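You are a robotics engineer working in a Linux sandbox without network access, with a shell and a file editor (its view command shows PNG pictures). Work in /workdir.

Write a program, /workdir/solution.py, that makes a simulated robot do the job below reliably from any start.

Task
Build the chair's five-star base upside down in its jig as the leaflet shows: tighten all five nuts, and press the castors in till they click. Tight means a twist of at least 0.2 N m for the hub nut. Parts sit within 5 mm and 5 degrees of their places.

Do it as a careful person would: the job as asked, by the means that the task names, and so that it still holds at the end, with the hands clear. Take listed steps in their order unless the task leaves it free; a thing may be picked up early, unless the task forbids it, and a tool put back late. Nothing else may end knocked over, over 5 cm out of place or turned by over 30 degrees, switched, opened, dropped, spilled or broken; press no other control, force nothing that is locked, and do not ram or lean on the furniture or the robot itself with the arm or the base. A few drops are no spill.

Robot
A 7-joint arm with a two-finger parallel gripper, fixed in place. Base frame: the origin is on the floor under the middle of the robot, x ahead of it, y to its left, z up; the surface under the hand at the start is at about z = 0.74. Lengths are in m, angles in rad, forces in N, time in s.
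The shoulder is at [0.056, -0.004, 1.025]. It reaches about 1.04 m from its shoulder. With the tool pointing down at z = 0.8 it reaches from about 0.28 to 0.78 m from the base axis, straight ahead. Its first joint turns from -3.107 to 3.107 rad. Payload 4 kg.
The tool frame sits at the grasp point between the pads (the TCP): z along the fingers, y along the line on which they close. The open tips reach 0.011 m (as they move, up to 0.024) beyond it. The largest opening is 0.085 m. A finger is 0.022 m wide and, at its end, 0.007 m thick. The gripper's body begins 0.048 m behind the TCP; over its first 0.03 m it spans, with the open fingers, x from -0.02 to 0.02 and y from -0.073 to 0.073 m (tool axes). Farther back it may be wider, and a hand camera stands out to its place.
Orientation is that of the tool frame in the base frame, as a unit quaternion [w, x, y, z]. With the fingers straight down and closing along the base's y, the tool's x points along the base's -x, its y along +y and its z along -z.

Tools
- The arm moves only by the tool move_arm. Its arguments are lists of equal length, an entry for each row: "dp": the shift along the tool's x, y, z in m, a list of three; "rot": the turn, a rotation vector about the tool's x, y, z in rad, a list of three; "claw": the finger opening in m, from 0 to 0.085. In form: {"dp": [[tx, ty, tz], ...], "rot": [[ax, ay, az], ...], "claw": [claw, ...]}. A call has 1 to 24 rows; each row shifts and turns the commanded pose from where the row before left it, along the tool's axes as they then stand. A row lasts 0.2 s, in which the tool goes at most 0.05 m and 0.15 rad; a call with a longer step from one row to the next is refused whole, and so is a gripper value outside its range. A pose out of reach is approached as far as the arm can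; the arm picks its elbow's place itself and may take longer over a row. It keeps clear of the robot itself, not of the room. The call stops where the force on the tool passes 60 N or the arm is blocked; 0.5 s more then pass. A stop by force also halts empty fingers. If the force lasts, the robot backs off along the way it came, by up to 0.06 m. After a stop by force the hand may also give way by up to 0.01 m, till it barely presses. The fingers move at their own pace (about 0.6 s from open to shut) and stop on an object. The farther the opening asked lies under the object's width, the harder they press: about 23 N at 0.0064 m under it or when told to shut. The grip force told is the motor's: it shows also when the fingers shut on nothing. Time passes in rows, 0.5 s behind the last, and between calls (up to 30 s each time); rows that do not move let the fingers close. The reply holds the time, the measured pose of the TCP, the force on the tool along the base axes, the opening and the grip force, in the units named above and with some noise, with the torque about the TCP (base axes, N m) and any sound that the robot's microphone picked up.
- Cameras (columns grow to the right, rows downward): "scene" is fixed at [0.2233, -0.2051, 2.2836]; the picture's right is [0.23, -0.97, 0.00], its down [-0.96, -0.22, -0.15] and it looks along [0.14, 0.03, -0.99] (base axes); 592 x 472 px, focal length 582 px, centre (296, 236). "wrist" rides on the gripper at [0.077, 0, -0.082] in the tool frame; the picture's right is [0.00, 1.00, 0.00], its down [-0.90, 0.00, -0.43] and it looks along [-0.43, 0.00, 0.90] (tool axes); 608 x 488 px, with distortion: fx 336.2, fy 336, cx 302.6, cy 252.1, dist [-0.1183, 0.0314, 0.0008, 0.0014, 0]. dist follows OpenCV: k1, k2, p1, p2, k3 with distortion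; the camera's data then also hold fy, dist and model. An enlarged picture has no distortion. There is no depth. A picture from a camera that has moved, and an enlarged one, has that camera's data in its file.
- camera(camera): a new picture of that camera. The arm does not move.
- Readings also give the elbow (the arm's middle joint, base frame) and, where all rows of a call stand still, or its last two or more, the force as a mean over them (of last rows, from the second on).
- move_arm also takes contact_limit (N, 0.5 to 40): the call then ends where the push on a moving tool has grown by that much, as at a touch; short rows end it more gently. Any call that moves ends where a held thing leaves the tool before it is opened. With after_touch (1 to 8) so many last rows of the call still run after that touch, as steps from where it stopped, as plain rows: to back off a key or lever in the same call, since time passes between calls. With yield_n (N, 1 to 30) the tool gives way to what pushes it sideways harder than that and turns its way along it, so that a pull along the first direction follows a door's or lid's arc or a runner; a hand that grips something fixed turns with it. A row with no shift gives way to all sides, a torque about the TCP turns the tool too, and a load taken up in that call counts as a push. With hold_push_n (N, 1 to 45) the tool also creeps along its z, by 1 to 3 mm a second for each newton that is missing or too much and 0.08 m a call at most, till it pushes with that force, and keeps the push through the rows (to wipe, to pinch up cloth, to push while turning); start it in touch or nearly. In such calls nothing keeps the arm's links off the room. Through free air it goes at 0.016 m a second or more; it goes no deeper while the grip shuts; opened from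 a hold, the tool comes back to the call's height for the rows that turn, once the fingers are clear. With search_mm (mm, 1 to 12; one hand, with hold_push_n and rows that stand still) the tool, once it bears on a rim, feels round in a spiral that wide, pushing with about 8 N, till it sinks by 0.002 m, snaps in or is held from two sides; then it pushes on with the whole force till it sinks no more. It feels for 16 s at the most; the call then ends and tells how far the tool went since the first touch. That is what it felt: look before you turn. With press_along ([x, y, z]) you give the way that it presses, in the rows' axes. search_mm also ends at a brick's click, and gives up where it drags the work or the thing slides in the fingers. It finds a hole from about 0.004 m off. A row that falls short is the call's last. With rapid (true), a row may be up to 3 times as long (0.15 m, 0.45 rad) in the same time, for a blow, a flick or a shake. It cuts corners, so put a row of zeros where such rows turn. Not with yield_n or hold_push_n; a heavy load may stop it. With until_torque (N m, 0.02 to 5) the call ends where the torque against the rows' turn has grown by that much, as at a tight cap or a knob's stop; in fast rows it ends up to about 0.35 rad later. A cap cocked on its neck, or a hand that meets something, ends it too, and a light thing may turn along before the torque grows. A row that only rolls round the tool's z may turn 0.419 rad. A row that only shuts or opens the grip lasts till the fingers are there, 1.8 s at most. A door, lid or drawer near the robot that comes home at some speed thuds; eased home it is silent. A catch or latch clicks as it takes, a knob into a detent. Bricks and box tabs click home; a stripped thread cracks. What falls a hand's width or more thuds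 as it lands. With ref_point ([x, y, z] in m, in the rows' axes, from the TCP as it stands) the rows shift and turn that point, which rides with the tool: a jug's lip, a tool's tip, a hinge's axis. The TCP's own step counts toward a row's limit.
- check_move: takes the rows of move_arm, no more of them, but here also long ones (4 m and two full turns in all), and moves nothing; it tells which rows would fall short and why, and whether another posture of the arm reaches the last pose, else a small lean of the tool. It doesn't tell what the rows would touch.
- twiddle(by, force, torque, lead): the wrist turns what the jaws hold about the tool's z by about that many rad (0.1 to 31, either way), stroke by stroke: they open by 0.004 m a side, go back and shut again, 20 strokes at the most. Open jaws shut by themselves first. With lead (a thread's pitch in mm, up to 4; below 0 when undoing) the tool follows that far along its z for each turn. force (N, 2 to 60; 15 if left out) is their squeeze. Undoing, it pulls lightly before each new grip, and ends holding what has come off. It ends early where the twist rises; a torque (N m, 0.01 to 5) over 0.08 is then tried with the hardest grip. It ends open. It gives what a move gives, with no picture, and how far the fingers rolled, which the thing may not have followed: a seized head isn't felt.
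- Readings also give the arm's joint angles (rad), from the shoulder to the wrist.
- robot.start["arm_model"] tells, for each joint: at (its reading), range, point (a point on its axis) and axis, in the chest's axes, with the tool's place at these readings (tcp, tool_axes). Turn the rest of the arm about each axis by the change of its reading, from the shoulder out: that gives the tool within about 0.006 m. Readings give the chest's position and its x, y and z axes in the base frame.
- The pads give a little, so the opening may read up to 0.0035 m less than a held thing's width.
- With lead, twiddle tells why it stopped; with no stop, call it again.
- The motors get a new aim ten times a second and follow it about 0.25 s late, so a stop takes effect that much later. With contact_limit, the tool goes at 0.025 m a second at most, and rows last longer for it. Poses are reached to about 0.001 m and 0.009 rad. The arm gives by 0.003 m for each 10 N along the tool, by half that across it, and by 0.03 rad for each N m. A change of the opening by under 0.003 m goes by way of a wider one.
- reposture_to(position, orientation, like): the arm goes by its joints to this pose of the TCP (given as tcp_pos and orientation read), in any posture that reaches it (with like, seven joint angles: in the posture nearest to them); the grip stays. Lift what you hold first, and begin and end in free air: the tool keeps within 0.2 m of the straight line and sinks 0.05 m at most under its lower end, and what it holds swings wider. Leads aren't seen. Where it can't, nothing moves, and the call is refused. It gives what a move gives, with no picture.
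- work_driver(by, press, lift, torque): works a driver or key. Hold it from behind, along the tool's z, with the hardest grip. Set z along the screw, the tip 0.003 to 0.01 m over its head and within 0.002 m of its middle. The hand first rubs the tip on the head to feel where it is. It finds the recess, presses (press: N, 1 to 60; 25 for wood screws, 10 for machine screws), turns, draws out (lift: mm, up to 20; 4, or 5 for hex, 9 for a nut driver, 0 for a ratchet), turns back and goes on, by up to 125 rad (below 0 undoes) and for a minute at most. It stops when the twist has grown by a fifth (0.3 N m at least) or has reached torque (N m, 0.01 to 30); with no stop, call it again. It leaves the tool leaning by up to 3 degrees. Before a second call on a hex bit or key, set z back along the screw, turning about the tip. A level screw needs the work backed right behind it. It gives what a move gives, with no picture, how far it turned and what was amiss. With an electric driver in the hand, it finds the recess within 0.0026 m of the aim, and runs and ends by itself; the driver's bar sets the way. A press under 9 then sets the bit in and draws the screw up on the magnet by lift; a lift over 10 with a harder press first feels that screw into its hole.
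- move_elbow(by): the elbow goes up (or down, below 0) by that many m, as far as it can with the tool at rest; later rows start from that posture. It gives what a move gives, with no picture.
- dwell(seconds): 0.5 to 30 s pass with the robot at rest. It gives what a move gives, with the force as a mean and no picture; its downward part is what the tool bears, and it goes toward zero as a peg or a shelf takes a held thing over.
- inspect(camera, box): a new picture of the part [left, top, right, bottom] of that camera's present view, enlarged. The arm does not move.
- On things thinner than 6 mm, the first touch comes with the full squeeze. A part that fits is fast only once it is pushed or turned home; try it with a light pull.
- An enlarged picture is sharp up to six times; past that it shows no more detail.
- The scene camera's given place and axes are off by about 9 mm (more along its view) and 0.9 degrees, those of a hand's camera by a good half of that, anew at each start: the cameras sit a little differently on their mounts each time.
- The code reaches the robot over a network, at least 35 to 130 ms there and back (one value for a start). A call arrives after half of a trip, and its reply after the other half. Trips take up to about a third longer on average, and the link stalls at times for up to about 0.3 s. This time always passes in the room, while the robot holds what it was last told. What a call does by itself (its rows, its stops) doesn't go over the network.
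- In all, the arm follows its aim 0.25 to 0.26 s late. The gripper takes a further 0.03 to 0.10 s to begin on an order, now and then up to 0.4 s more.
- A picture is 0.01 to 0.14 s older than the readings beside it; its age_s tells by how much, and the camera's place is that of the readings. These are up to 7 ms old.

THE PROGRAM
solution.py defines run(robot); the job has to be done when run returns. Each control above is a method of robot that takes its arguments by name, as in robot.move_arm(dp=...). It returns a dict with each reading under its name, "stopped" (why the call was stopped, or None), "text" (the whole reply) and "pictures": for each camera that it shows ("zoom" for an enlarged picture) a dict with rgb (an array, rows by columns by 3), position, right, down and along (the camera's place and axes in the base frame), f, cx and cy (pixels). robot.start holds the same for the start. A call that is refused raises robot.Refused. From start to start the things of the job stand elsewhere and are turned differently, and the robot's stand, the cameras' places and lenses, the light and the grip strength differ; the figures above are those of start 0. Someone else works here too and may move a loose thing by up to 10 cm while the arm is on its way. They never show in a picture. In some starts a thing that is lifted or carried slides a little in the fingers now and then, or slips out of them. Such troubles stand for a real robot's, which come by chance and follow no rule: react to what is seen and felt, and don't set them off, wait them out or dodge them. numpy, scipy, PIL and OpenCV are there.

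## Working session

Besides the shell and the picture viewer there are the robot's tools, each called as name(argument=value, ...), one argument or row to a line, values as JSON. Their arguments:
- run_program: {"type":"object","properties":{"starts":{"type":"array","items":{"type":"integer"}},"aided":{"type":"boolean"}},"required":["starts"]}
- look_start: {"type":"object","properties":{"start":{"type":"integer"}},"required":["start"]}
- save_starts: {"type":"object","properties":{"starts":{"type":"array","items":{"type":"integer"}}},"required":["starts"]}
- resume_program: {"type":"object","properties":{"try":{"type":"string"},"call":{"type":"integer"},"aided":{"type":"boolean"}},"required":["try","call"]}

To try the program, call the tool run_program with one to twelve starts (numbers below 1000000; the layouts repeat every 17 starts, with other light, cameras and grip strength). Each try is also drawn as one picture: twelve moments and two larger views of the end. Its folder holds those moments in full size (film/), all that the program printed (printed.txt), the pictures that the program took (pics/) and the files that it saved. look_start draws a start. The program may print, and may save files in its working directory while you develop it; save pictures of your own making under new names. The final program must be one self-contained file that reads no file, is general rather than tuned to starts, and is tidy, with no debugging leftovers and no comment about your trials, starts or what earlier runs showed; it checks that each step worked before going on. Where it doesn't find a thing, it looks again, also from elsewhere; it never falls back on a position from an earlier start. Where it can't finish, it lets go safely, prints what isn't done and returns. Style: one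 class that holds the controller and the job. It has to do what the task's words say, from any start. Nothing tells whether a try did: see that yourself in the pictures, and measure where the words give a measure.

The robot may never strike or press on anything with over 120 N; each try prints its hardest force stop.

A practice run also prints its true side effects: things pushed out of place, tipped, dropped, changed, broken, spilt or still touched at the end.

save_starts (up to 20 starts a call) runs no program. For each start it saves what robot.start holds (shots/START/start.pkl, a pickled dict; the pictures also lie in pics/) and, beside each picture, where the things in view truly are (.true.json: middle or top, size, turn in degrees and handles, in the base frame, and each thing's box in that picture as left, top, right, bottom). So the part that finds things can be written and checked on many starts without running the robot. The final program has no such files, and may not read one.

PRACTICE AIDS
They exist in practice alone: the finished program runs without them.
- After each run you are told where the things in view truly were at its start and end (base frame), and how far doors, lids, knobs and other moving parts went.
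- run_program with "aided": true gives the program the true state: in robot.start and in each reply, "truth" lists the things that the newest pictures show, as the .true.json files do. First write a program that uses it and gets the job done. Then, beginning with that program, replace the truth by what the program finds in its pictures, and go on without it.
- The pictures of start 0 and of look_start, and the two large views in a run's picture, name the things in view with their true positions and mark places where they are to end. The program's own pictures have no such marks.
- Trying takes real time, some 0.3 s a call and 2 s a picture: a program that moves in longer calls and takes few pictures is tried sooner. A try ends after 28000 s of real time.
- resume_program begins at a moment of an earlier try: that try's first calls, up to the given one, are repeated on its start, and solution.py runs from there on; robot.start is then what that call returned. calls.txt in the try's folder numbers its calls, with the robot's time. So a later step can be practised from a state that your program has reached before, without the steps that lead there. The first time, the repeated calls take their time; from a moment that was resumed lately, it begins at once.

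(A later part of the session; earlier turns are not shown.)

View /workdir/dev/v.png

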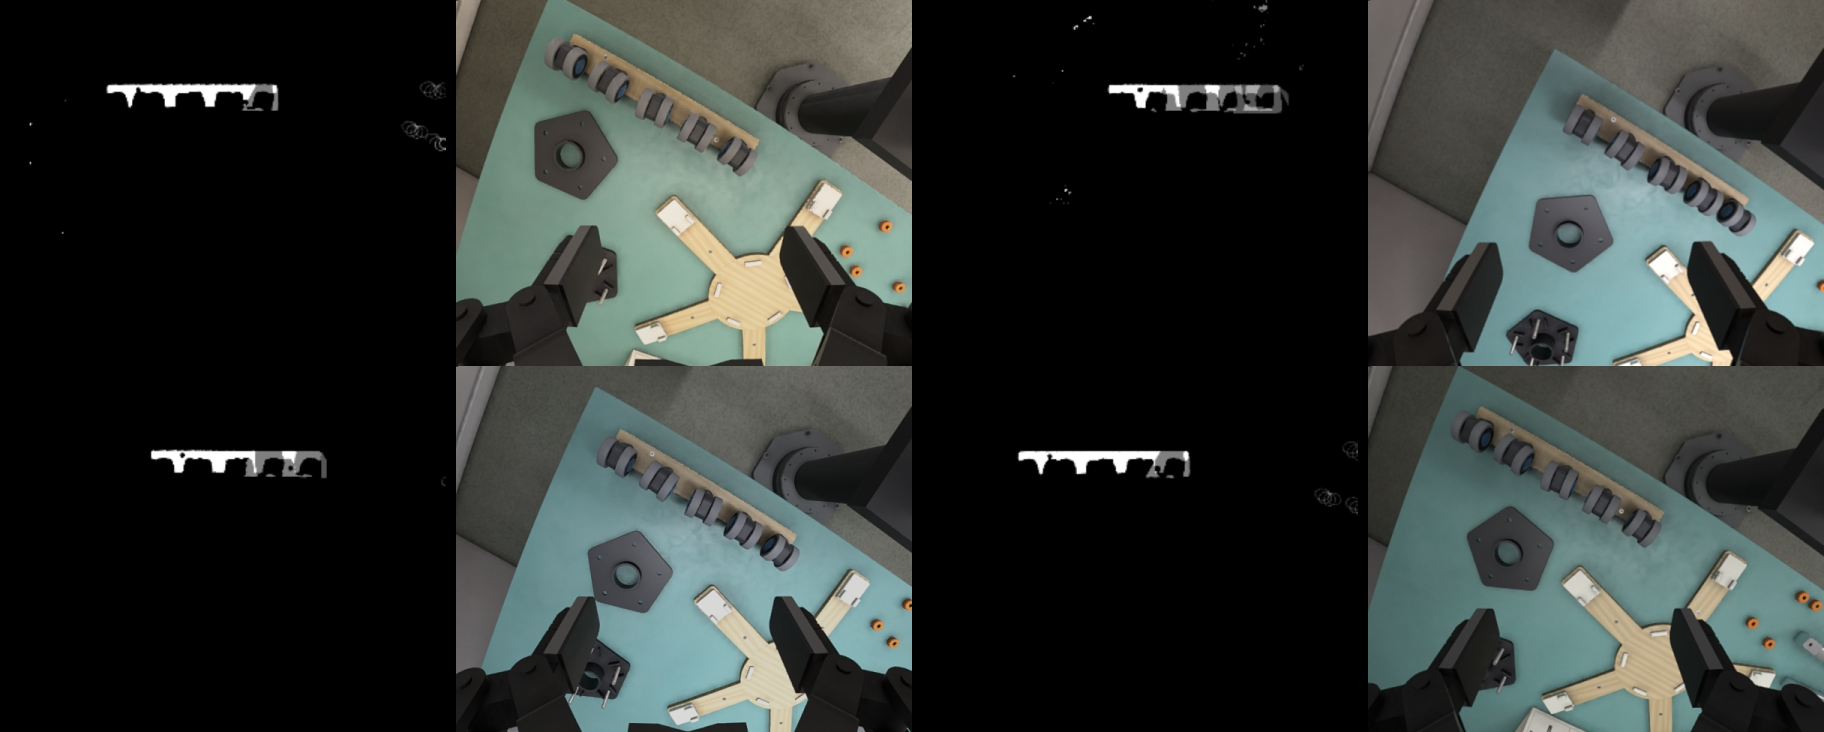

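```bash
cd /workdir && wc -l src/* && cat src/a_head.py src/c_class.py
```

```text
  381 src/a_head.py
  152 src/b_see.py
   28 src/c_class.py
  151 src/d_move.py
  290 src/e_find.py
  229 src/f_hand.py
  265 src/g_job.py
 1496 total
"""Builds a chair's five-star base upside down in its jig: hub, legs, clamp plate, nuts, castors.

Every thing is a model made of convex solids. The wrist camera finds a part by its colour and outline and
measures it, on the table and again in the hand, by fitting the model's edges to the picture. Poses are
4x4 matrices in the base frame. A step that fails raises RuntimeError; the part is then sought again,
turned back upright by regrasping if it has fallen over, and the step is repeated.
"""
from itertools import product
from types import SimpleNamespace

import cv2
import numpy as np
from numpy.linalg import inv, norm
from scipy import ndimage
from scipy.spatial import ConvexHull
from scipy.spatial.transform import Rotation

UP = np.array([0.0, 0.0, 1.0])
FIFTH = 2 * np.pi / 5
TABLE = 0.74                   # rough height of the table; the jig gives the exact one
SHOULDER = np.array([0.06, 0.0, 1.025])
UPPER_ARM, FOREARM, WRIST = 0.421, 0.314, 0.3095
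SPAN = (0.255, 0.725)          # usable distances from the shoulder to the wrist joint
OPEN = 0.085
AREA = np.array([(0.1, -0.95), (1.15, 0.95)])      # corners of the maps
CELL, FINE = 0.003, 0.001                          # grids of the colour maps and of the height maps

STUD_CIRCLE, STUD_TOP = 0.066, 0.0595      # on the hub, from its underside
LEG_LENGTH, SOCKET_TOP = 0.204, 0.038      # on a leg, from the foot of its root hole
AXLE = (0.019, 0.0, 0.063)                 # on a castor, from the end of its stem
RACK_HOLES, RACK_TOP = 0.08 * np.arange(-2, 3), 0.029
PITCH_MM, THREAD = 1.25, 0.0066            # a nut's pitch, and how far it is screwed down
TORQUE = 0.27                              # asked of each nut, with a reserve over the 0.2 N m that it needs


def pose(at=(0, 0, 0), turn=(0, 0, 0)):
    """Pose from a position and a rotation vector."""
    result = np.eye(4)
    result[:3, :3], result[:3, 3] = Rotation.from_rotvec(turn).as_matrix(), at
    return result


BACK = pose((0, 0, -0.04))     # how the hand draws back from a thing


def spin(angle):
    return pose(turn=angle * UP)


def spins(count):
    return [spin(2 * np.pi * k / count) for k in range(count)]


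def raised(frame, height):
    return pose(height * UP) @ frame


def placed(frame, points):
    return np.asarray(points) @ frame[:3, :3].T + frame[:3, 3]


def rotation(frame):
    return Rotation.from_matrix(frame[:3, :3]).as_rotvec()


def yaw(frame):
    """Turn about the vertical of a pose, or of each in an array, whether its z points up or down."""
    sign = np.sign(frame[..., 2, 2])
    return np.arctan2(frame[..., 1, 0] - sign * frame[..., 0, 1], frame[..., 0, 0] + sign * frame[..., 1, 1])


def tilt(frame):
    return np.arccos(np.clip(frame[..., 2, 2], -1, 1))


def wrap(angle):
    return (angle + np.pi) % (2 * np.pi) - np.pi


def polar(point):
    """Bearing and distance of a point from the arm's first joint."""
    x, y = point[..., 0] - SHOULDER[0], point[..., 1] - SHOULDER[1]
    return np.arctan2(y, x), np.hypot(x, y)


def around(bearing, distance, height):
    return np.array([SHOULDER[0] + distance * np.cos(bearing), SHOULDER[1] + distance * np.sin(bearing), height])


def hand_pose(at, heading, lean=0.0):
    """Fingers down and the camera towards the heading; lean swings the fingertips that way."""
    return pose(at, heading * UP) @ pose(turn=(0, -lean, 0)) @ pose(turn=(np.pi, 0, 0))


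def arm_shape(tool):
    """For a tool pose, elbow up: the distance and bearing of the wrist, and the slopes of upper arm and forearm."""
    line = tool[..., :3, 3] - WRIST * tool[..., :3, 2] - SHOULDER
    span = norm(line, axis=-1)
    slope = np.arcsin(line[..., 2] / span)
    upper, lower = (np.arccos(np.clip((one ** 2 + span ** 2 - other ** 2) / (2 * one * span), -1, 1))
                    for one, other in ((UPPER_ARM, FOREARM), (FOREARM, UPPER_ARM)))
    return span, np.arctan2(line[..., 1], line[..., 0]), slope + upper, slope - lower


def joint_angles(tool):
    """The arm's plainest posture for a tool pose."""
    _, bearing, upper, lower = arm_shape(tool)
    wrist = inv(spin(bearing) @ pose(turn=(0, np.pi / 2 - lower, 0))) @ tool
    sign = 1 if wrist[0, 2] > 0 else -1
    return [bearing, np.pi / 2 - upper, 0.0, upper - lower, -np.arctan2(sign * wrist[1, 2], sign * wrist[0, 2]),
            sign * tilt(wrist), np.arctan2(sign * wrist[2, 1], sign * wrist[2, 0])]


def in_reach(tool):
    """Whether the arm gets to a tool pose with its wrist neither straight nor bent to the limit."""
    span, bearing, _, slope = arm_shape(tool)
    outward = np.cos(bearing) * tool[..., 0, 2] + np.sin(bearing) * tool[..., 1, 2]
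    bend = np.cos(slope) * outward + np.sin(slope) * tool[..., 2, 2]
    return (SPAN[0] < span) & (span < SPAN[1]) & (np.cos(2.0) < bend) & (bend < np.cos(0.15)) & (abs(bearing) < 2)


def within_reach(tool):
    """The nearest pose to which the arm stretches at the same height and attitude."""
    wrist = placed(tool, (0, 0, -WRIST))
    bearing, distance = polar(wrist)
    limits = np.sqrt(np.maximum(np.square(SPAN) - (wrist[2] - SHOULDER[2]) ** 2, 0))
    return pose(around(bearing, np.clip(distance, *limits), wrist[2]) - wrist) @ tool


def strain(tool):
    """How awkward a tool pose is for the arm; infinite where it or the way up from it is out of reach."""
    span, bearing, _, _ = arm_shape(tool)
    cost = 0.3 * (np.pi - tilt(tool)) ** 2 + 0.003 * wrap(yaw(tool) - bearing) ** 2
    cost = cost + 5 * np.maximum(0, span - SPAN[1] + 0.03)
    return np.where(in_reach(tool) & in_reach(raised(tool, 0.05)), cost, np.inf)


def fingertip(width):
    """How far the fingertips reach beyond the TCP at this opening."""
    return np.sqrt(0.0575 ** 2 - (width / 2 - 0.0057) ** 2) - 0.033


def circle(radius, x=0.0, y=0.0, corners=32):
    angles = np.arange(corners) * 2 * np.pi / corners
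    return (x, y) + radius / np.cos(np.pi / corners) * np.c_[np.cos(angles), np.sin(angles)]


def rounded(centres, radius):
    """Outline of a convex polygon whose corners are arcs about these centres."""
    points = np.vstack([circle(radius, x, y, 20) for x, y in centres])
    return points[ConvexHull(points).vertices]


def oblong(start, end, half, radius):
    return rounded(product((start + radius, end - radius), (radius - half, half - radius)), radius)


def prism(outline, *heights):
    return np.vstack([np.c_[outline, np.full(len(outline), z)] for z in heights])


def fivefold(solids):
    return [placed(turn, solid) for turn in spins(5) for solid in solids]


def skin(solids, spacing):
    """Points spread over the surfaces of convex solids, with all their corners."""
    points = []
    for corners in solids:
        for a, b, c in corners[ConvexHull(corners).simplices]:
            steps = np.linspace(0, 1, int(max(norm(b - a), norm(c - a)) / spacing) + 2)
            shares = np.stack(np.meshgrid(steps, steps), -1).reshape(-1, 2)
            points.append(a + shares[shares.sum(1) < 1.001] @ [b - a, c - a])
    points = np.vstack(points)
    return np.vstack([points[np.unique((points / spacing).round(), axis=0, return_index=True)[1]], *solids])


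def outside(body, points):
    """How far points lie outside a convex body."""
    return (points @ body.planes[:, :3].T + body.planes[:, 3]).max(1)


def gap(model, points):
    """How near points come to a model, up to 0.01 m; below zero where they lie in it."""
    least = 0.01
    for body in model.bodies:
        least = outside(body, points[norm(points - body.middle, axis=1) < body.radius + least]).min(initial=least)
    return least


def height_at(heights, points):
    """Values of a height map under these points."""
    cells = np.clip(((points[..., :2] - AREA[0]) / FINE).astype(int), 0, np.array(heights.shape) - 1)
    return heights[cells[..., 0], cells[..., 1]]


def headroom(heights, frames, points):
    """How far the points, at a pose or at each in an array, stand over a height map."""
    points = points @ np.swapaxes(frames[..., :3, :3], -1, -2) + frames[..., None, :3, 3]
    return (points[..., 2] - height_at(heights, points)).min(-1)


def edge_samples(start, end, one, other, spacing):
    """Samples of an edge: place, direction and the normals of the two faces that meet there."""
    count = max(1, round(norm(end - start) / spacing))
    return [(start + (k + 0.5) / count * (end - start), (end - start) / norm(end - start), one, other)
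            for k in range(count)]


def convex_body(corners, spacing):
    hull = ConvexHull(corners)
    normals, edges = hull.equations[:, :3], []
    for (face, k), other in np.ndenumerate(hull.neighbors):
        if other > face and normals[face] @ normals[other] < 0.9999:
            edges += edge_samples(*corners[np.delete(hull.simplices[face], k)], normals[face], normals[other], spacing)
    middle = corners.mean(0)
    return SimpleNamespace(corners=corners, planes=np.unique(hull.equations.round(6), axis=0), edges=np.array(edges),
                           middle=middle, radius=norm(corners - middle, axis=1).max())


def shape(solids, marks=(), bores=(), spacing=0.003):
    """Model from the corners of convex solids and from outlines on level faces; of a bore only the near side shows."""
    bodies, edges = [convex_body(corners, spacing) for corners in solids], []
    for body in bodies:
        gaps = [outside(other, body.edges[:, 0]) for other in bodies if other is not body]
        edges += list(body.edges[np.min(gaps, axis=0) > 1e-4] if gaps else body.edges)
    for outline, is_bore in [(mark, False) for mark in marks] + [(bore, True) for bore in bores]:
        for start, end in zip(outline, np.roll(outline, -1, 0)):
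            edges += edge_samples(start, end, UP, np.cross(UP, end - start) if is_bore else -UP, spacing)
    return SimpleNamespace(bodies=bodies, edges=np.array(edges), corners=np.vstack(solids))


def jig_fittings():
    """The white parts on one arm of the jig: the hub's stop, the leg's pad and its two guides."""
    stop = placed(spin(FIFTH / 2), prism(oblong(0.079, 0.088, 0.017, 0.002), 0.012, 0.0185))
    pad = prism(oblong(0.225, 0.2866, 0.024, 0.003), 0.012, 0.02)
    return [stop, pad] + [prism(oblong(0.226, 0.247, 0.0035, 0.001) + (0, y), 0.02, 0.031) for y in (0.0185, -0.0185)]


def jig_shape():
    arm = prism(oblong(0.0, 0.292, 0.0277, 0.008), 0.0, 0.012)
    return shape([prism(circle(0.101, corners=90), 0.0, 0.012)] + fivefold([arm] + jig_fittings()[:2]),
                 marks=fivefold([prism(circle(0.004, 0.15, corners=16), 0.0122)]), spacing=0.005)


def leaflet_shape():
    """The leaflet on its slanting stand, from the middle of its lower edge."""
    return shape([np.array([(x, y, z) for x, z in ((0.0, 0.003), (0.14, 0.266), (0.14, 0.003))
                            for y in (0.209, -0.209)])], spacing=0.005)


def stud_solid(x):
    shank, end = circle(0.004, x, corners=16), circle(0.003, x, corners=16)
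    return np.vstack([prism(shank, 0.008, STUD_TOP - 0.001), prism(end, STUD_TOP)])


def pentagon_shape(thickness, collar, solids=(), bores=()):
    outline = rounded([0.0785 * turn[:2, 0] for turn in spins(5)], 0.014)
    return shape([prism(outline, 0.0, thickness), prism(circle(0.0285), 0.0, collar)] + fivefold(solids),
                 bores=[prism(circle(0.025), collar)] + fivefold(bores))


def leg_shape():
    top = prism(oblong(-0.0135, 0.0335, 0.0135, 0.003), 0.032)
    root = np.vstack([prism(oblong(-0.015, 0.035, 0.015, 0.0045), 0.0, 0.0305), top])
    shaft = np.array([(x, side * (half - inset), z)
                      for x, half, height in ((0.035, 0.015, 0.031), (0.192, 0.0115, 0.024))
                      for side, (inset, z) in product((1, -1), ((0, 0), (0, height - 0.004), (0.004, height)))])
    boss, hole = circle(0.0146, LEG_LENGTH), circle(0.0045, corners=24)
    return shape([root, shaft, prism(boss, 0.0, SOCKET_TOP)],
                 marks=[top, prism(hole, 0.032), prism(hole, 0.0), prism(boss, SOCKET_TOP),
                        prism(circle(0.0062, LEG_LENGTH, corners=24), SOCKET_TOP)])


def castor_shape():
    upright = pose(AXLE, (np.pi / 2, 0, 0))
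    wheels = [np.vstack([prism(circle(0.0248), 0.0105 * side, 0.0228 * side),
                         prism(circle(0.0238), 0.0098 * side, 0.024 * side)]) for side in (1, -1)]
    caps = [prism(circle(0.012), 0.024 * side, 0.0255 * side) for side in (1, -1)]
    stem = np.vstack([prism(circle(0.0053), 0.003, 0.022), prism(circle(0.004), 0.0)])
    housing = prism(oblong(-0.02, 0.02, 0.019, 0.008), -0.0099, 0.0099)
    barrel = prism(circle(0.0098), 0.022, 0.056)
    return shape([placed(upright, solid) for solid in wheels + caps + [housing]] + [stem, barrel], spacing=0.002)


def nut_shape():
    lobes, collar = circle(0.0123, corners=12), circle(0.0092, corners=24)
    body = np.vstack([prism(lobes, 0.004, 0.0135), prism(circle(0.0116, corners=12), 0.014), prism(collar, 0.002)])
    rings = [prism(circle(radius, corners=24), z) for radius, z in product((0.0042, 0.0059), (0.0, 0.014))]
    return shape([body, prism(collar, 0.0, 0.002)], marks=rings, spacing=0.0015)


def finger_solids(width, tip=None):
    inner, tip = width / 2, tip or fingertip(width)
    links = [(0.011, [(inner, tip), (inner + 0.007, tip), (inner + 0.013, tip - 0.0375), (inner, tip - 0.0375)]),
             (0.0135, [(inner + 0.013, tip - 0.033), (inner + 0.031, tip - 0.048), (0.07, -0.085), (0.02, -0.08)]),
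             (0.0195, [(inner + 0.003, tip - 0.04), (inner + 0.014, tip - 0.044), (0.02, -0.08), (0.01, -0.07)])]
    return [np.array([(x, side * y, z) for x in (half, -half) for y, z in outline])
            for (half, outline), side in product(links, (1, -1))]


def palm_solid():
    return prism(circle(0.04, corners=12), -0.078, -0.16)


def kind_of(name, model, **traits):
    """A kind of thing: how it looks, lies, is gripped and is put in place.

    level: height of its outline. fold: its symmetry. turns: ways round that look alike from above.
    twist: how far a first guess may be turned. support: least share of its edges that must show.
    attitudes: turns from upright in which it can lie, the handiest first, each with the tilt from which it falls into it.
    holds: points between the pads, each with its closing line and a cost. bite: how far the fingertips pass that point.
    side: the hand's largest sideways lean on it. entry: height over the seat at which the close fit begins.
    pins: the points that have to line up there. front: how far they must stand out on the camera's side.
    feel: the push that tells a miss.
    """
    usual = dict(count=1, colour="grey", fold=1, turns=1, twist=0.08, support=0.45, attitudes=[((0, 0, 0), 0.0)],
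                 side=0.0, pins=[(0, 0, 0)], front=-1.0, feel=2.0)
    middle = (model.corners.min(0) + model.corners.max(0)) / 2 * (UP if "fold" in traits else 1)
    return SimpleNamespace(name=name, model=model, middle=middle, size=norm(model.corners - middle, axis=1).max(),
                           skin=skin([body.corners for body in model.bodies], 0.008), **{**usual, **traits})


def thing_of(kind, frame, place=None, sure=True):
    """A thing at a pose. place: the number of the seat that it is on. sure: whether it was seen there."""
    return SimpleNamespace(kind=kind, frame=frame, place=place, sure=sure)


def middle_of(thing):
    return placed(thing.frame, thing.kind.middle)


def attitude_of(kind, frame):
    """Number of the attitude that is nearest to this pose."""
    ups = np.array([pose(turn=turn)[2, :3] for turn, _ in kind.attitudes])
    return int(np.max([ups @ (frame @ turn)[2, :3] for turn in spins(kind.fold)], axis=0).argmax())


def misfit(kind, frame, other):
    """How far a thing's corners lie apart at two poses, its symmetry apart."""
    corners = kind.model.corners[::3]
    return min(norm(placed(frame @ turn - other, corners), axis=1).max() for turn in spins(kind.fold))


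def fixture_kinds():
    rack = shape([prism(oblong(-0.189, 0.189, 0.0245, 0.002), 0.0, RACK_TOP)], spacing=0.005)
    return (kind_of("jig", jig_shape(), colour="wood", level=0.012, fold=5),
            kind_of("jig's fittings", shape(fivefold(jig_fittings()), spacing=0.005), fold=5),
            kind_of("rack", rack, colour="wood", level=0.025, fold=2, twist=0.04, support=0.35),
            kind_of("leaflet", leaflet_shape(), colour="any", level=0.01, turns=2, support=0.6))


def part_kinds():
    def all_round(height, count):
        return [((0, 0, height), turn[:3, 0], 0.0) for turn in spins(2 * count)[:count]]

    x, y, z = np.eye(3)
    quarter = np.pi / 2
    studs = [STUD_CIRCLE * turn[:3, 0] for turn in spins(5)]
    hole = prism(circle(0.0045, STUD_CIRCLE, corners=16), 0.006)
    shaft = [((along, 0, height), line, cost) for along, cost in ((0.078, 0.0), (0.055, 0.6), (0.1, 0.6))
             for height, line in ((0.016, y), (0.0145, z))]
    treads = [(AXLE + offset * y, (np.cos(angle), 0, np.sin(angle)), 1.0)
              for offset, angle in product((0.0185, -0.0185), np.radians(np.arange(0, 180, 20)))]
    return (
        kind_of("hub", pentagon_shape(0.008, 0.0395, solids=[stud_solid(STUD_CIRCLE)]), level=0.006, fold=5, support=0.55,
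                holds=all_round(0.032, 20), bite=0.012, width=0.0565, opening=0.072, entry=0.007, pins=studs),
        kind_of("leg", leg_shape(), count=5, level=0.03, turns=2,
                attitudes=[(quarter * turn, 0.0) for turn in (0 * x, -y, x, -x, 2 * x)],
                holds=shaft, bite=0.012, width=0.0283, opening=0.042, side=0.45, entry=STUD_TOP - 0.008, front=0.03,
                feel=0.9),
        kind_of("clamp plate", pentagon_shape(0.006, 0.022, bores=[hole]), level=0.005, fold=5,
                holds=all_round(0.016, 20), bite=0.007, width=0.0565, opening=0.072, entry=STUD_TOP - 0.04, pins=studs),
        kind_of("nut", nut_shape(), count=5, colour="orange", level=0.011, fold=12, twist=0.26,
                attitudes=[(0 * x, 0.7), (quarter * x, 0.2), (2 * quarter * x, 0.0)],
                holds=all_round(0.009, 6), bite=0.006, width=0.0255, opening=0.038, side=0.25, entry=0.0065, feel=1.5),
        kind_of("castor", castor_shape(), count=5, level=0.025, twist=0.25, support=0.55,
                attitudes=[(0.94 * y, 0.45), (-1.71 * y, 0.45), (quarter * x, 0.0), (-quarter * x, 0.0)],
                holds=[(AXLE, y, 0.0)] + treads, bite=0.016, width=0.052, opening=0.066, entry=0.0215, front=0.03))


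class ChairBase:
    """The controller and the job."""

    def __init__(self, robot):
        self.robot = robot
        self.chance = np.random.default_rng(0)
        self.claw, self.heard = OPEN, ""
        self.held = None                # the part in the hand: kind, grip, pinch
        self.read(robot.start)
        self.camera_in_tool = inv(self.tool) @ self.mount_of(robot.start["pictures"]["wrist"])
        camera = placed(self.camera_in_tool, prism(oblong(-0.025, 0.025, 0.022, 0.004), -0.03, 0.008))
        self.hand_body = skin([palm_solid(), camera, prism(circle(0.047, corners=8), -0.16, -WRIST)], 0.009)
        self.correction = np.eye(4)     # the camera's true pose in its given one
        self.table, self.table_tint, self.desk = TABLE, None, None
        self.surveys = 0
        self.daring = 0.0               # how far chance may sway the choice of a grasp
        self.jig, self.fittings, self.rack, self.leaflet = fixture_kinds()
        self.hub, self.leg, self.plate, self.nut, self.castor = self.kinds = part_kinds()
        self.fixed = []                 # the jig, first, and the other fixtures
        self.loose = []                 # parts lying about, in the order in which to take them
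        self.built = []                 # parts that are home

    def things(self, but=None):
        return [thing for thing in self.fixed + self.loose + self.built if thing is not but]

    def forget(self, thing):
        self.loose = [other for other in self.loose if other is not thing]
```

```bash
cd /workdir && cat src/d_move.py src/b_see.py
```

```text
    # Moving

    def read(self, reply):
        w, x, y, z = reply["orientation"]
        self.tool = pose(reply["tcp_pos"], Rotation.from_quat([x, y, z, w]).as_rotvec())
        self.width, self.joints = reply["width"], reply["joint angles"]
        self.force = np.array(reply.get("mean force", reply["force"]))
        self.heard += str(reply.get("heard") or "")
        if self.held and (self.width < 0.5 * self.held.kind.width or "left the tool" in (reply["stopped"] or "")):
            raise RuntimeError(f"the {self.part_with().kind.name} slipped out of the fingers")
        return reply

    def carried(self):
        return thing_of(self.held.kind, self.tool @ self.held.grip, sure=False)

    def part_with(self):
        """Counts the held part as loose again, and as the next to be looked for."""
        self.loose.insert(0, self.carried())
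        self.held = None
        return self.loose[0]

    def follow(self, path, still=0, **options):
        """Runs through these tool poses, one a row, and rests for some rows. Returns why it stopped, if it did."""
        rows = [inv(before) @ after for before, after in zip([self.tool] + path, path)] + [np.eye(4)] * still
        stopped = None
        while rows and not stopped:
            batch, rows = rows[:24], rows[24:]
            stopped = self.read(self.robot.move_arm(dp=[row[:3, 3].tolist() for row in batch],
                                                    rot=[rotation(row).tolist() for row in batch],
                                                    claw=[self.claw] * len(batch), **options))["stopped"]
        return stopped

    def straight(self, target, step=0.03, **options):
        """Moves the TCP, or the origin of what it holds, along a straight line."""
        grip = self.held.grip if self.held else np.eye(4)
        start, end = self.tool @ grip, target @ grip
        shift, turn = end[:3, 3] - start[:3, 3], rotation(inv(start) @ end)
        count = int(max(norm(shift) / step, norm(turn) / 0.1)) + 1
        return self.follow([pose(shift * k / count) @ start @ pose(turn=turn * k / count) @ inv(grip)
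                            for k in range(1, count + 1)], **options)

    def creep(self, target, limit, step=0.004):
        """Moves to the target, unless a push of that many newtons builds up. Tells whether one did."""
        free = self.force
        for _ in range(3):
            if not self.straight(target, step, contact_limit=limit):
                return False
            self.follow([], still=3)
            if norm(self.force - free) > limit / 2:
                break
        return True

    def nudge(self, target, still=0):
        """One small step to the target's height and most of the way to the rest of it, since small moves overshoot."""
        shift = (target[:3, 3] - self.tool[:3, 3]) * (0.65, 0.65, 1.0)
        self.straight(pose(shift) @ self.tool @ pose(turn=0.65 * rotation(inv(self.tool) @ target)), still=still)

    def settle(self, target, pins=((0, 0, 0),)):
        """Nudges the tool until the pins, given in its axes, stand where they would at the target."""
        for tolerance in np.linspace(0.0003, 0.0008, 14):
            error = placed(target, pins) - placed(self.tool, pins)
            askew = norm(rotation(inv(self.tool) @ target))
            if norm(error * (1, 1, 0.4), axis=1).max() < tolerance and askew < 25 * tolerance:
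                break
            self.nudge(target)

    def set_claw(self, opening):
        if opening != self.claw:
            self.claw = opening
            self.follow([], still=1)

    def weigh(self, rows=8):
        """Mean upward force on the tool at rest."""
        self.follow([], still=rows)
        return self.force[2]

    def relief(self, things, margin):
        """Height map of the table with these things on it, each widened by the margin."""
        heights = np.full(((AREA[1] - AREA[0]) / FINE).astype(int), self.table, np.float32)
        for thing in things:
            for body in thing.kind.model.bodies:
                corners, planes = placed(thing.frame, body.corners), body.planes @ inv(thing.frame)
                outline = np.clip((corners[:, :2] - AREA[0]) / FINE, 0, np.array(heights.shape) - 1).astype(np.int32)
                low = outline.min(0)
                mask = np.zeros(outline.max(0) - low + 1, np.uint8)
                cells = np.argwhere(cv2.fillConvexPoly(mask, cv2.convexHull(np.fliplr(outline - low).copy()), 1)) + low
                roof = planes[planes[:, 2] > 0.2]
                tops = -((AREA[0] + (cells + 0.5) * FINE) @ roof[:, :2].T + roof[:, 3]) / roof[:, 2]
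                heights[tuple(cells.T)] = np.maximum(heights[tuple(cells.T)], tops.min(1, initial=corners[:, 2].max()))
        return ndimage.maximum_filter(heights, 2 * round(margin / FINE) + 1)

    def safe_heights(self, tools):
        """TCP heights at which the hand and its load, posed like this, pass over all that is or may be there."""
        movable = [thing for thing in self.loose if thing.kind is not self.castor]
        heights = np.maximum(self.relief(self.things(), 0.015), self.relief(movable, 0.1))
        floor = 0.02 if self.held else 0.05 if self.fixed and all(thing.sure for thing in self.loose) else 0.12
        heights = np.maximum(heights, self.table + floor)
        points = [self.hand_body, skin(finger_solids(self.width), 0.01)]
        if self.held:
            points.append(placed(self.held.grip, self.held.kind.skin))
        return tools[:, 2, 3] + 0.012 - headroom(heights, tools, np.vstack(points))

    def travel(self, target):
        """Rises, swings round the first joint over what is in the way, and sinks to the target."""
        def coordinates(tool, joints):
            bearing, distance = polar(tool[:3, 3])
            roll = joints[4] + joints[6]
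            return np.r_[bearing, distance, tool[2, 3], roll + wrap(yaw(tool) - bearing - roll),
                         rotation(inv(hand_pose((0, 0, 0), yaw(tool))) @ tool)]

        def tool_at(point):
            return within_reach(hand_pose(around(*point[:3]), point[0] + point[3]) @ pose(turn=point[4:]))

        def line(one, other):
            return np.linspace(one, other, int(norm((other - one) * [200, 200, 200, 50, 50, 50, 50])) + 2)

        start, end = coordinates(self.tool, self.joints), coordinates(target, joint_angles(target))
        if abs(end[3]) > 2.9 and abs(end[3] - start[3]) > np.pi and abs(start[3]) > 2:
            end[3] -= 2 * np.pi * np.sign(end[3])
        flight = line(start, end)
        needed = np.maximum(flight[:, 2], self.safe_heights(np.array([tool_at(point) for point in flight])))
        ramps = 0.002 * abs(np.subtract.outer(*[np.arange(len(flight))] * 2))
        flight[:, 2] = (needed - ramps).max(1)
        step, path = 0.027 if self.held else 0.039, [self.tool]
        for stretch in (line(start, flight[0]), flight, line(flight[-1], end)):
            for tool in map(tool_at, stretch):
                row = inv(path[-1]) @ tool
                if norm(row[:3, 3]) > step or norm(rotation(row)) > 0.115:
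                    path.append(tool)
            path.append(tool)
        stopped = self.follow(path[1:])
        error = inv(self.tool) @ tool
        if norm(error[:3, 3]) > 0.015 or norm(rotation(error)) > 0.05:
            if norm(self.force) > 15:
                raise RuntimeError(f"the arm was stopped on its way: {stopped}")
            self.repose(tool, flight[:, 2].max() + 0.07)

    def repose(self, target, height):
        """Goes over the target at that height by the joints, where the present posture can't follow, and sinks to it."""
        self.straight(within_reach(raised(self.tool, max(0.0, height - self.tool[2, 3]))))
        above = within_reach(raised(target, height - target[2, 3]))
        x, y, z, w = Rotation.from_matrix(above[:3, :3]).as_quat()
        try:
            self.read(self.robot.reposture_to(position=above[:3, 3].tolist(), orientation=[w, x, y, z],
                                              like=np.clip(joint_angles(above), -3, 3).tolist()))
        except self.robot.Refused as reason:
            raise RuntimeError(f"the arm can't get there: {reason}")
        self.straight(target)
        if norm((self.tool - target)[:3, 3]) > 0.015:
            raise RuntimeError("the arm fell short")

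    # Seeing

    @staticmethod
    def mount_of(data):
        axes = np.array([data["right"], data["down"], data["along"]]).T
        return pose(data["position"], Rotation.from_matrix(axes).as_rotvec())

    def picture(self):
        """A new view from the wrist camera."""
        data = self.robot.camera(camera="wrist")["pictures"]["wrist"]
        return SimpleNamespace(image=cv2.GaussianBlur(data["rgb"].astype(np.float32), (0, 0), 0.8),
                               mount=self.mount_of(data), focal=np.array([data["f"], data.get("fy", data["f"])]),
                               centre=np.array([data["cx"], data["cy"]]) - 0.5, dist=data.get("dist", [0] * 5),
                               tool=self.tool, hand=shape(finger_solids(self.width) + [palm_solid()], spacing=0.005))

    def eye(self, view):
        return view.mount @ self.correction

    @staticmethod
    def pixels(view, points):
        """Pixels of points given in the camera's axes; those far outside its field stay far outside."""
        flat = points[..., :2] / np.maximum(points[..., 2:], 0.005)
        x, y = flat[..., 0], flat[..., 1]
        k1, k2, p1, p2, _ = view.dist
        square = np.minimum(x * x + y * y, 2.0)
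        scale = 1 + k1 * square + k2 * square ** 2 + 2 * (p1 * y + p2 * x) * (square < 2.0)
        return (flat * scale[..., None] + square[..., None] * (p2, p1)) * view.focal + view.centre

    def project(self, view, points):
        return self.pixels(view, placed(inv(self.eye(view)), points))

    @staticmethod
    def hidden(points, eye, model, frame, margin):
        """Which points the model, grown by the margin, hides from the eye."""
        points, eye = placed(inv(frame), points), placed(inv(frame), eye)
        rays = (points - eye) / norm(points - eye, axis=1)[:, None]
        result = np.zeros(len(points), bool)
        for body in model.bodies:
            near = (rays @ (body.middle - eye)) ** 2 > norm(body.middle - eye) ** 2 - (body.radius + 0.005) ** 2
            if not near.any():
                continue
            normals, offsets = body.planes[:, :3], body.planes[:, 3] - margin
            start = points[near] @ normals.T + offsets
            slope = normals @ eye + offsets - start
            crossing = -start / np.where(slope == 0, 1e-12, slope)
            enter = np.where(slope < 0, crossing, 0).max(1, initial=0)
            leave = np.where(slope >= 0, crossing, 1).min(1, initial=1)
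            result[near] |= enter < leave
        return result

    def outline(self, model, frame, view, cover):
        """The model's edge samples that show in a view; cover lists other things that may hide them."""
        eye = self.eye(view)
        sight = placed(inv(frame), eye[:3, 3]) - model.edges[:, 0]
        facing = (model.edges[:, 2:] * sight[:, None]).sum(2) > 0
        edges = model.edges[facing[:, 0] != facing[:, 1]]
        points = placed(frame, edges[:, 0])
        spots = self.project(view, points)
        shown = ((spots > 4) & (spots < np.array(view.image.shape[1::-1]) - 5)).all(1)
        screens = [(model, frame, -0.0002), (view.hand, view.tool, 0.001)]
        for screen in screens + [(thing.kind.model, thing.frame, 0.0005) for thing in cover]:
            shown[shown] = ~self.hidden(points[shown], eye[:3, 3], *screen)
        return edges[shown]

    def edge_profiles(self, model, views, cover, change, values, spread):
        """Across each edge sample: how its place moves with the values, and the picture's contrast per half pixel."""
        slopes, lines = [], []
        for view in views:
            def in_camera(these):
                frame, correction = change(these)
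                return inv(view.mount @ correction) @ frame

            edges = self.outline(model, change(values)[0], view, cover)
            frame = in_camera(values)
            spots = self.pixels(view, placed(frame, edges[:, 0]))
            along = self.pixels(view, placed(frame, edges[:, 0] + 1e-4 * edges[:, 1])) - spots
            across = np.c_[-along[:, 1], along[:, 0]] / norm(along, axis=1)[:, None]
            moved = [self.pixels(view, placed(in_camera(values + step), edges[:, 0]))
                     for step in 1e-5 * np.eye(len(values))]
            slopes.append(((np.array(moved) - spots) * across).sum(2).T / 1e-5)
            lines.append((view.image, spots, across))
        slopes = np.vstack(slopes)
        reach = int(2 * min(90, 6 + 1.5 * norm(slopes * spread, axis=1).max(initial=0)))
        steps = np.arange(-reach, reach + 1)[None, :, None] / 2
        profiles = [cv2.remap(image, (spots[:, None] + steps * across[:, None]).astype(np.float32), None,
                              cv2.INTER_CUBIC, borderMode=cv2.BORDER_REPLICATE)
                    for image, spots, across in lines if len(spots)]
        if len(slopes) < 12:
            return None, None
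        return slopes, 2 * norm(ndimage.gaussian_filter1d(np.vstack(profiles), 1.2, axis=1, order=1), axis=2)

    def search(self, slopes, strength, spread):
        """The change within the spread that puts most edge samples on edges, by a narrowing random search."""
        every = max(1, len(slopes) // 400)
        slopes, strength = slopes[::every], strength[::every]
        rows, reach = np.arange(len(slopes)), strength.shape[1] // 2
        typical = 2 * np.median(norm(slopes * spread, axis=1))
        best = np.zeros((1, len(spread)))
        for scale in (1.0, 0.35, 0.12, 0.04):
            tries = best[self.chance.integers(len(best), size=2000)]
            tries = np.vstack([best, np.clip(tries + scale * self.chance.uniform(-1, 1, tries.shape), -1, 1)])
            slack = max(1.5, typical * scale / 6)
            reward = ndimage.gaussian_filter1d(ndimage.maximum_filter1d(strength, int(slack) * 2 + 1), slack / 2)
            columns = np.clip(reach + 2 * (tries * spread) @ slopes.T + 0.5, 0, 2 * reach).astype(int)
            best = tries[np.argsort(0.02 * (tries ** 2).mean(1) - reward[rows, columns].mean(1))[:25]]
        return best[0] * spread

    def align(self, model, views, change, spread, cover=()):
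        """Fits values, each off by up to its spread; change(values) gives the model's pose and the camera's correction.

        Returns the values and the share of the model's edges that the pictures bear out.
        """
        spread = np.asarray(spread, float)
        values, support = np.zeros(len(spread)), 0.0
        for scale in (1.0, 0.2, 0.0, 0.0, 0.0):
            slopes, contrast = self.edge_profiles(model, views, cover, change, values, spread * scale)
            if slopes is None:
                return values, 0.0
            before, after = np.roll(contrast, 1, 1), np.roll(contrast, -1, 1)
            strength = np.where((contrast >= before) & (contrast >= after), contrast ** 2 / (contrast ** 2 + 25), 0)
            if scale:
                values = values + self.search(slopes, strength, spread * scale)
                continue
            steps = (np.arange(contrast.shape[1]) - contrast.shape[1] // 2) / 2
            peak = np.arange(len(slopes)), np.argmax(strength * np.exp(-steps ** 2 / 6), axis=1)
            bend = np.minimum(before[peak] + after[peak] - 2 * contrast[peak], -1e-6)
            offsets = steps[peak[1]] + np.clip((before[peak] - after[peak]) / (4 * bend), -0.5, 0.5)
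            step = np.zeros(len(values))
            for _ in range(6):
                misses = offsets - slopes @ step
                weighted = slopes.T * (strength[peak] / (1 + (misses / 0.6) ** 2))
                step = np.linalg.solve(weighted @ slopes + np.diag(6 / spread ** 2),
                                       weighted @ offsets - 6 * values / spread ** 2)
            values = values + step
            support = np.mean(strength[peak] * (abs(misses) < 1.2))
        return values, support

    def measure(self, model, guess, views, spread, about=None, cover=()):
        """Pose of a model near a guess, and its support. The spread is along and round the axes of the frame about."""
        about = pose(guess[:3, 3]) if about is None else about
        spread = np.array(spread, float)
        free = spread > 0

        def change(values):
            full = np.zeros(6)
            full[free] = values
            return about @ pose(full[:3], full[3:]) @ inv(about) @ guess, self.correction

        values, support = self.align(model, views, change, spread[free], cover)
        return change(values)[0], support
```

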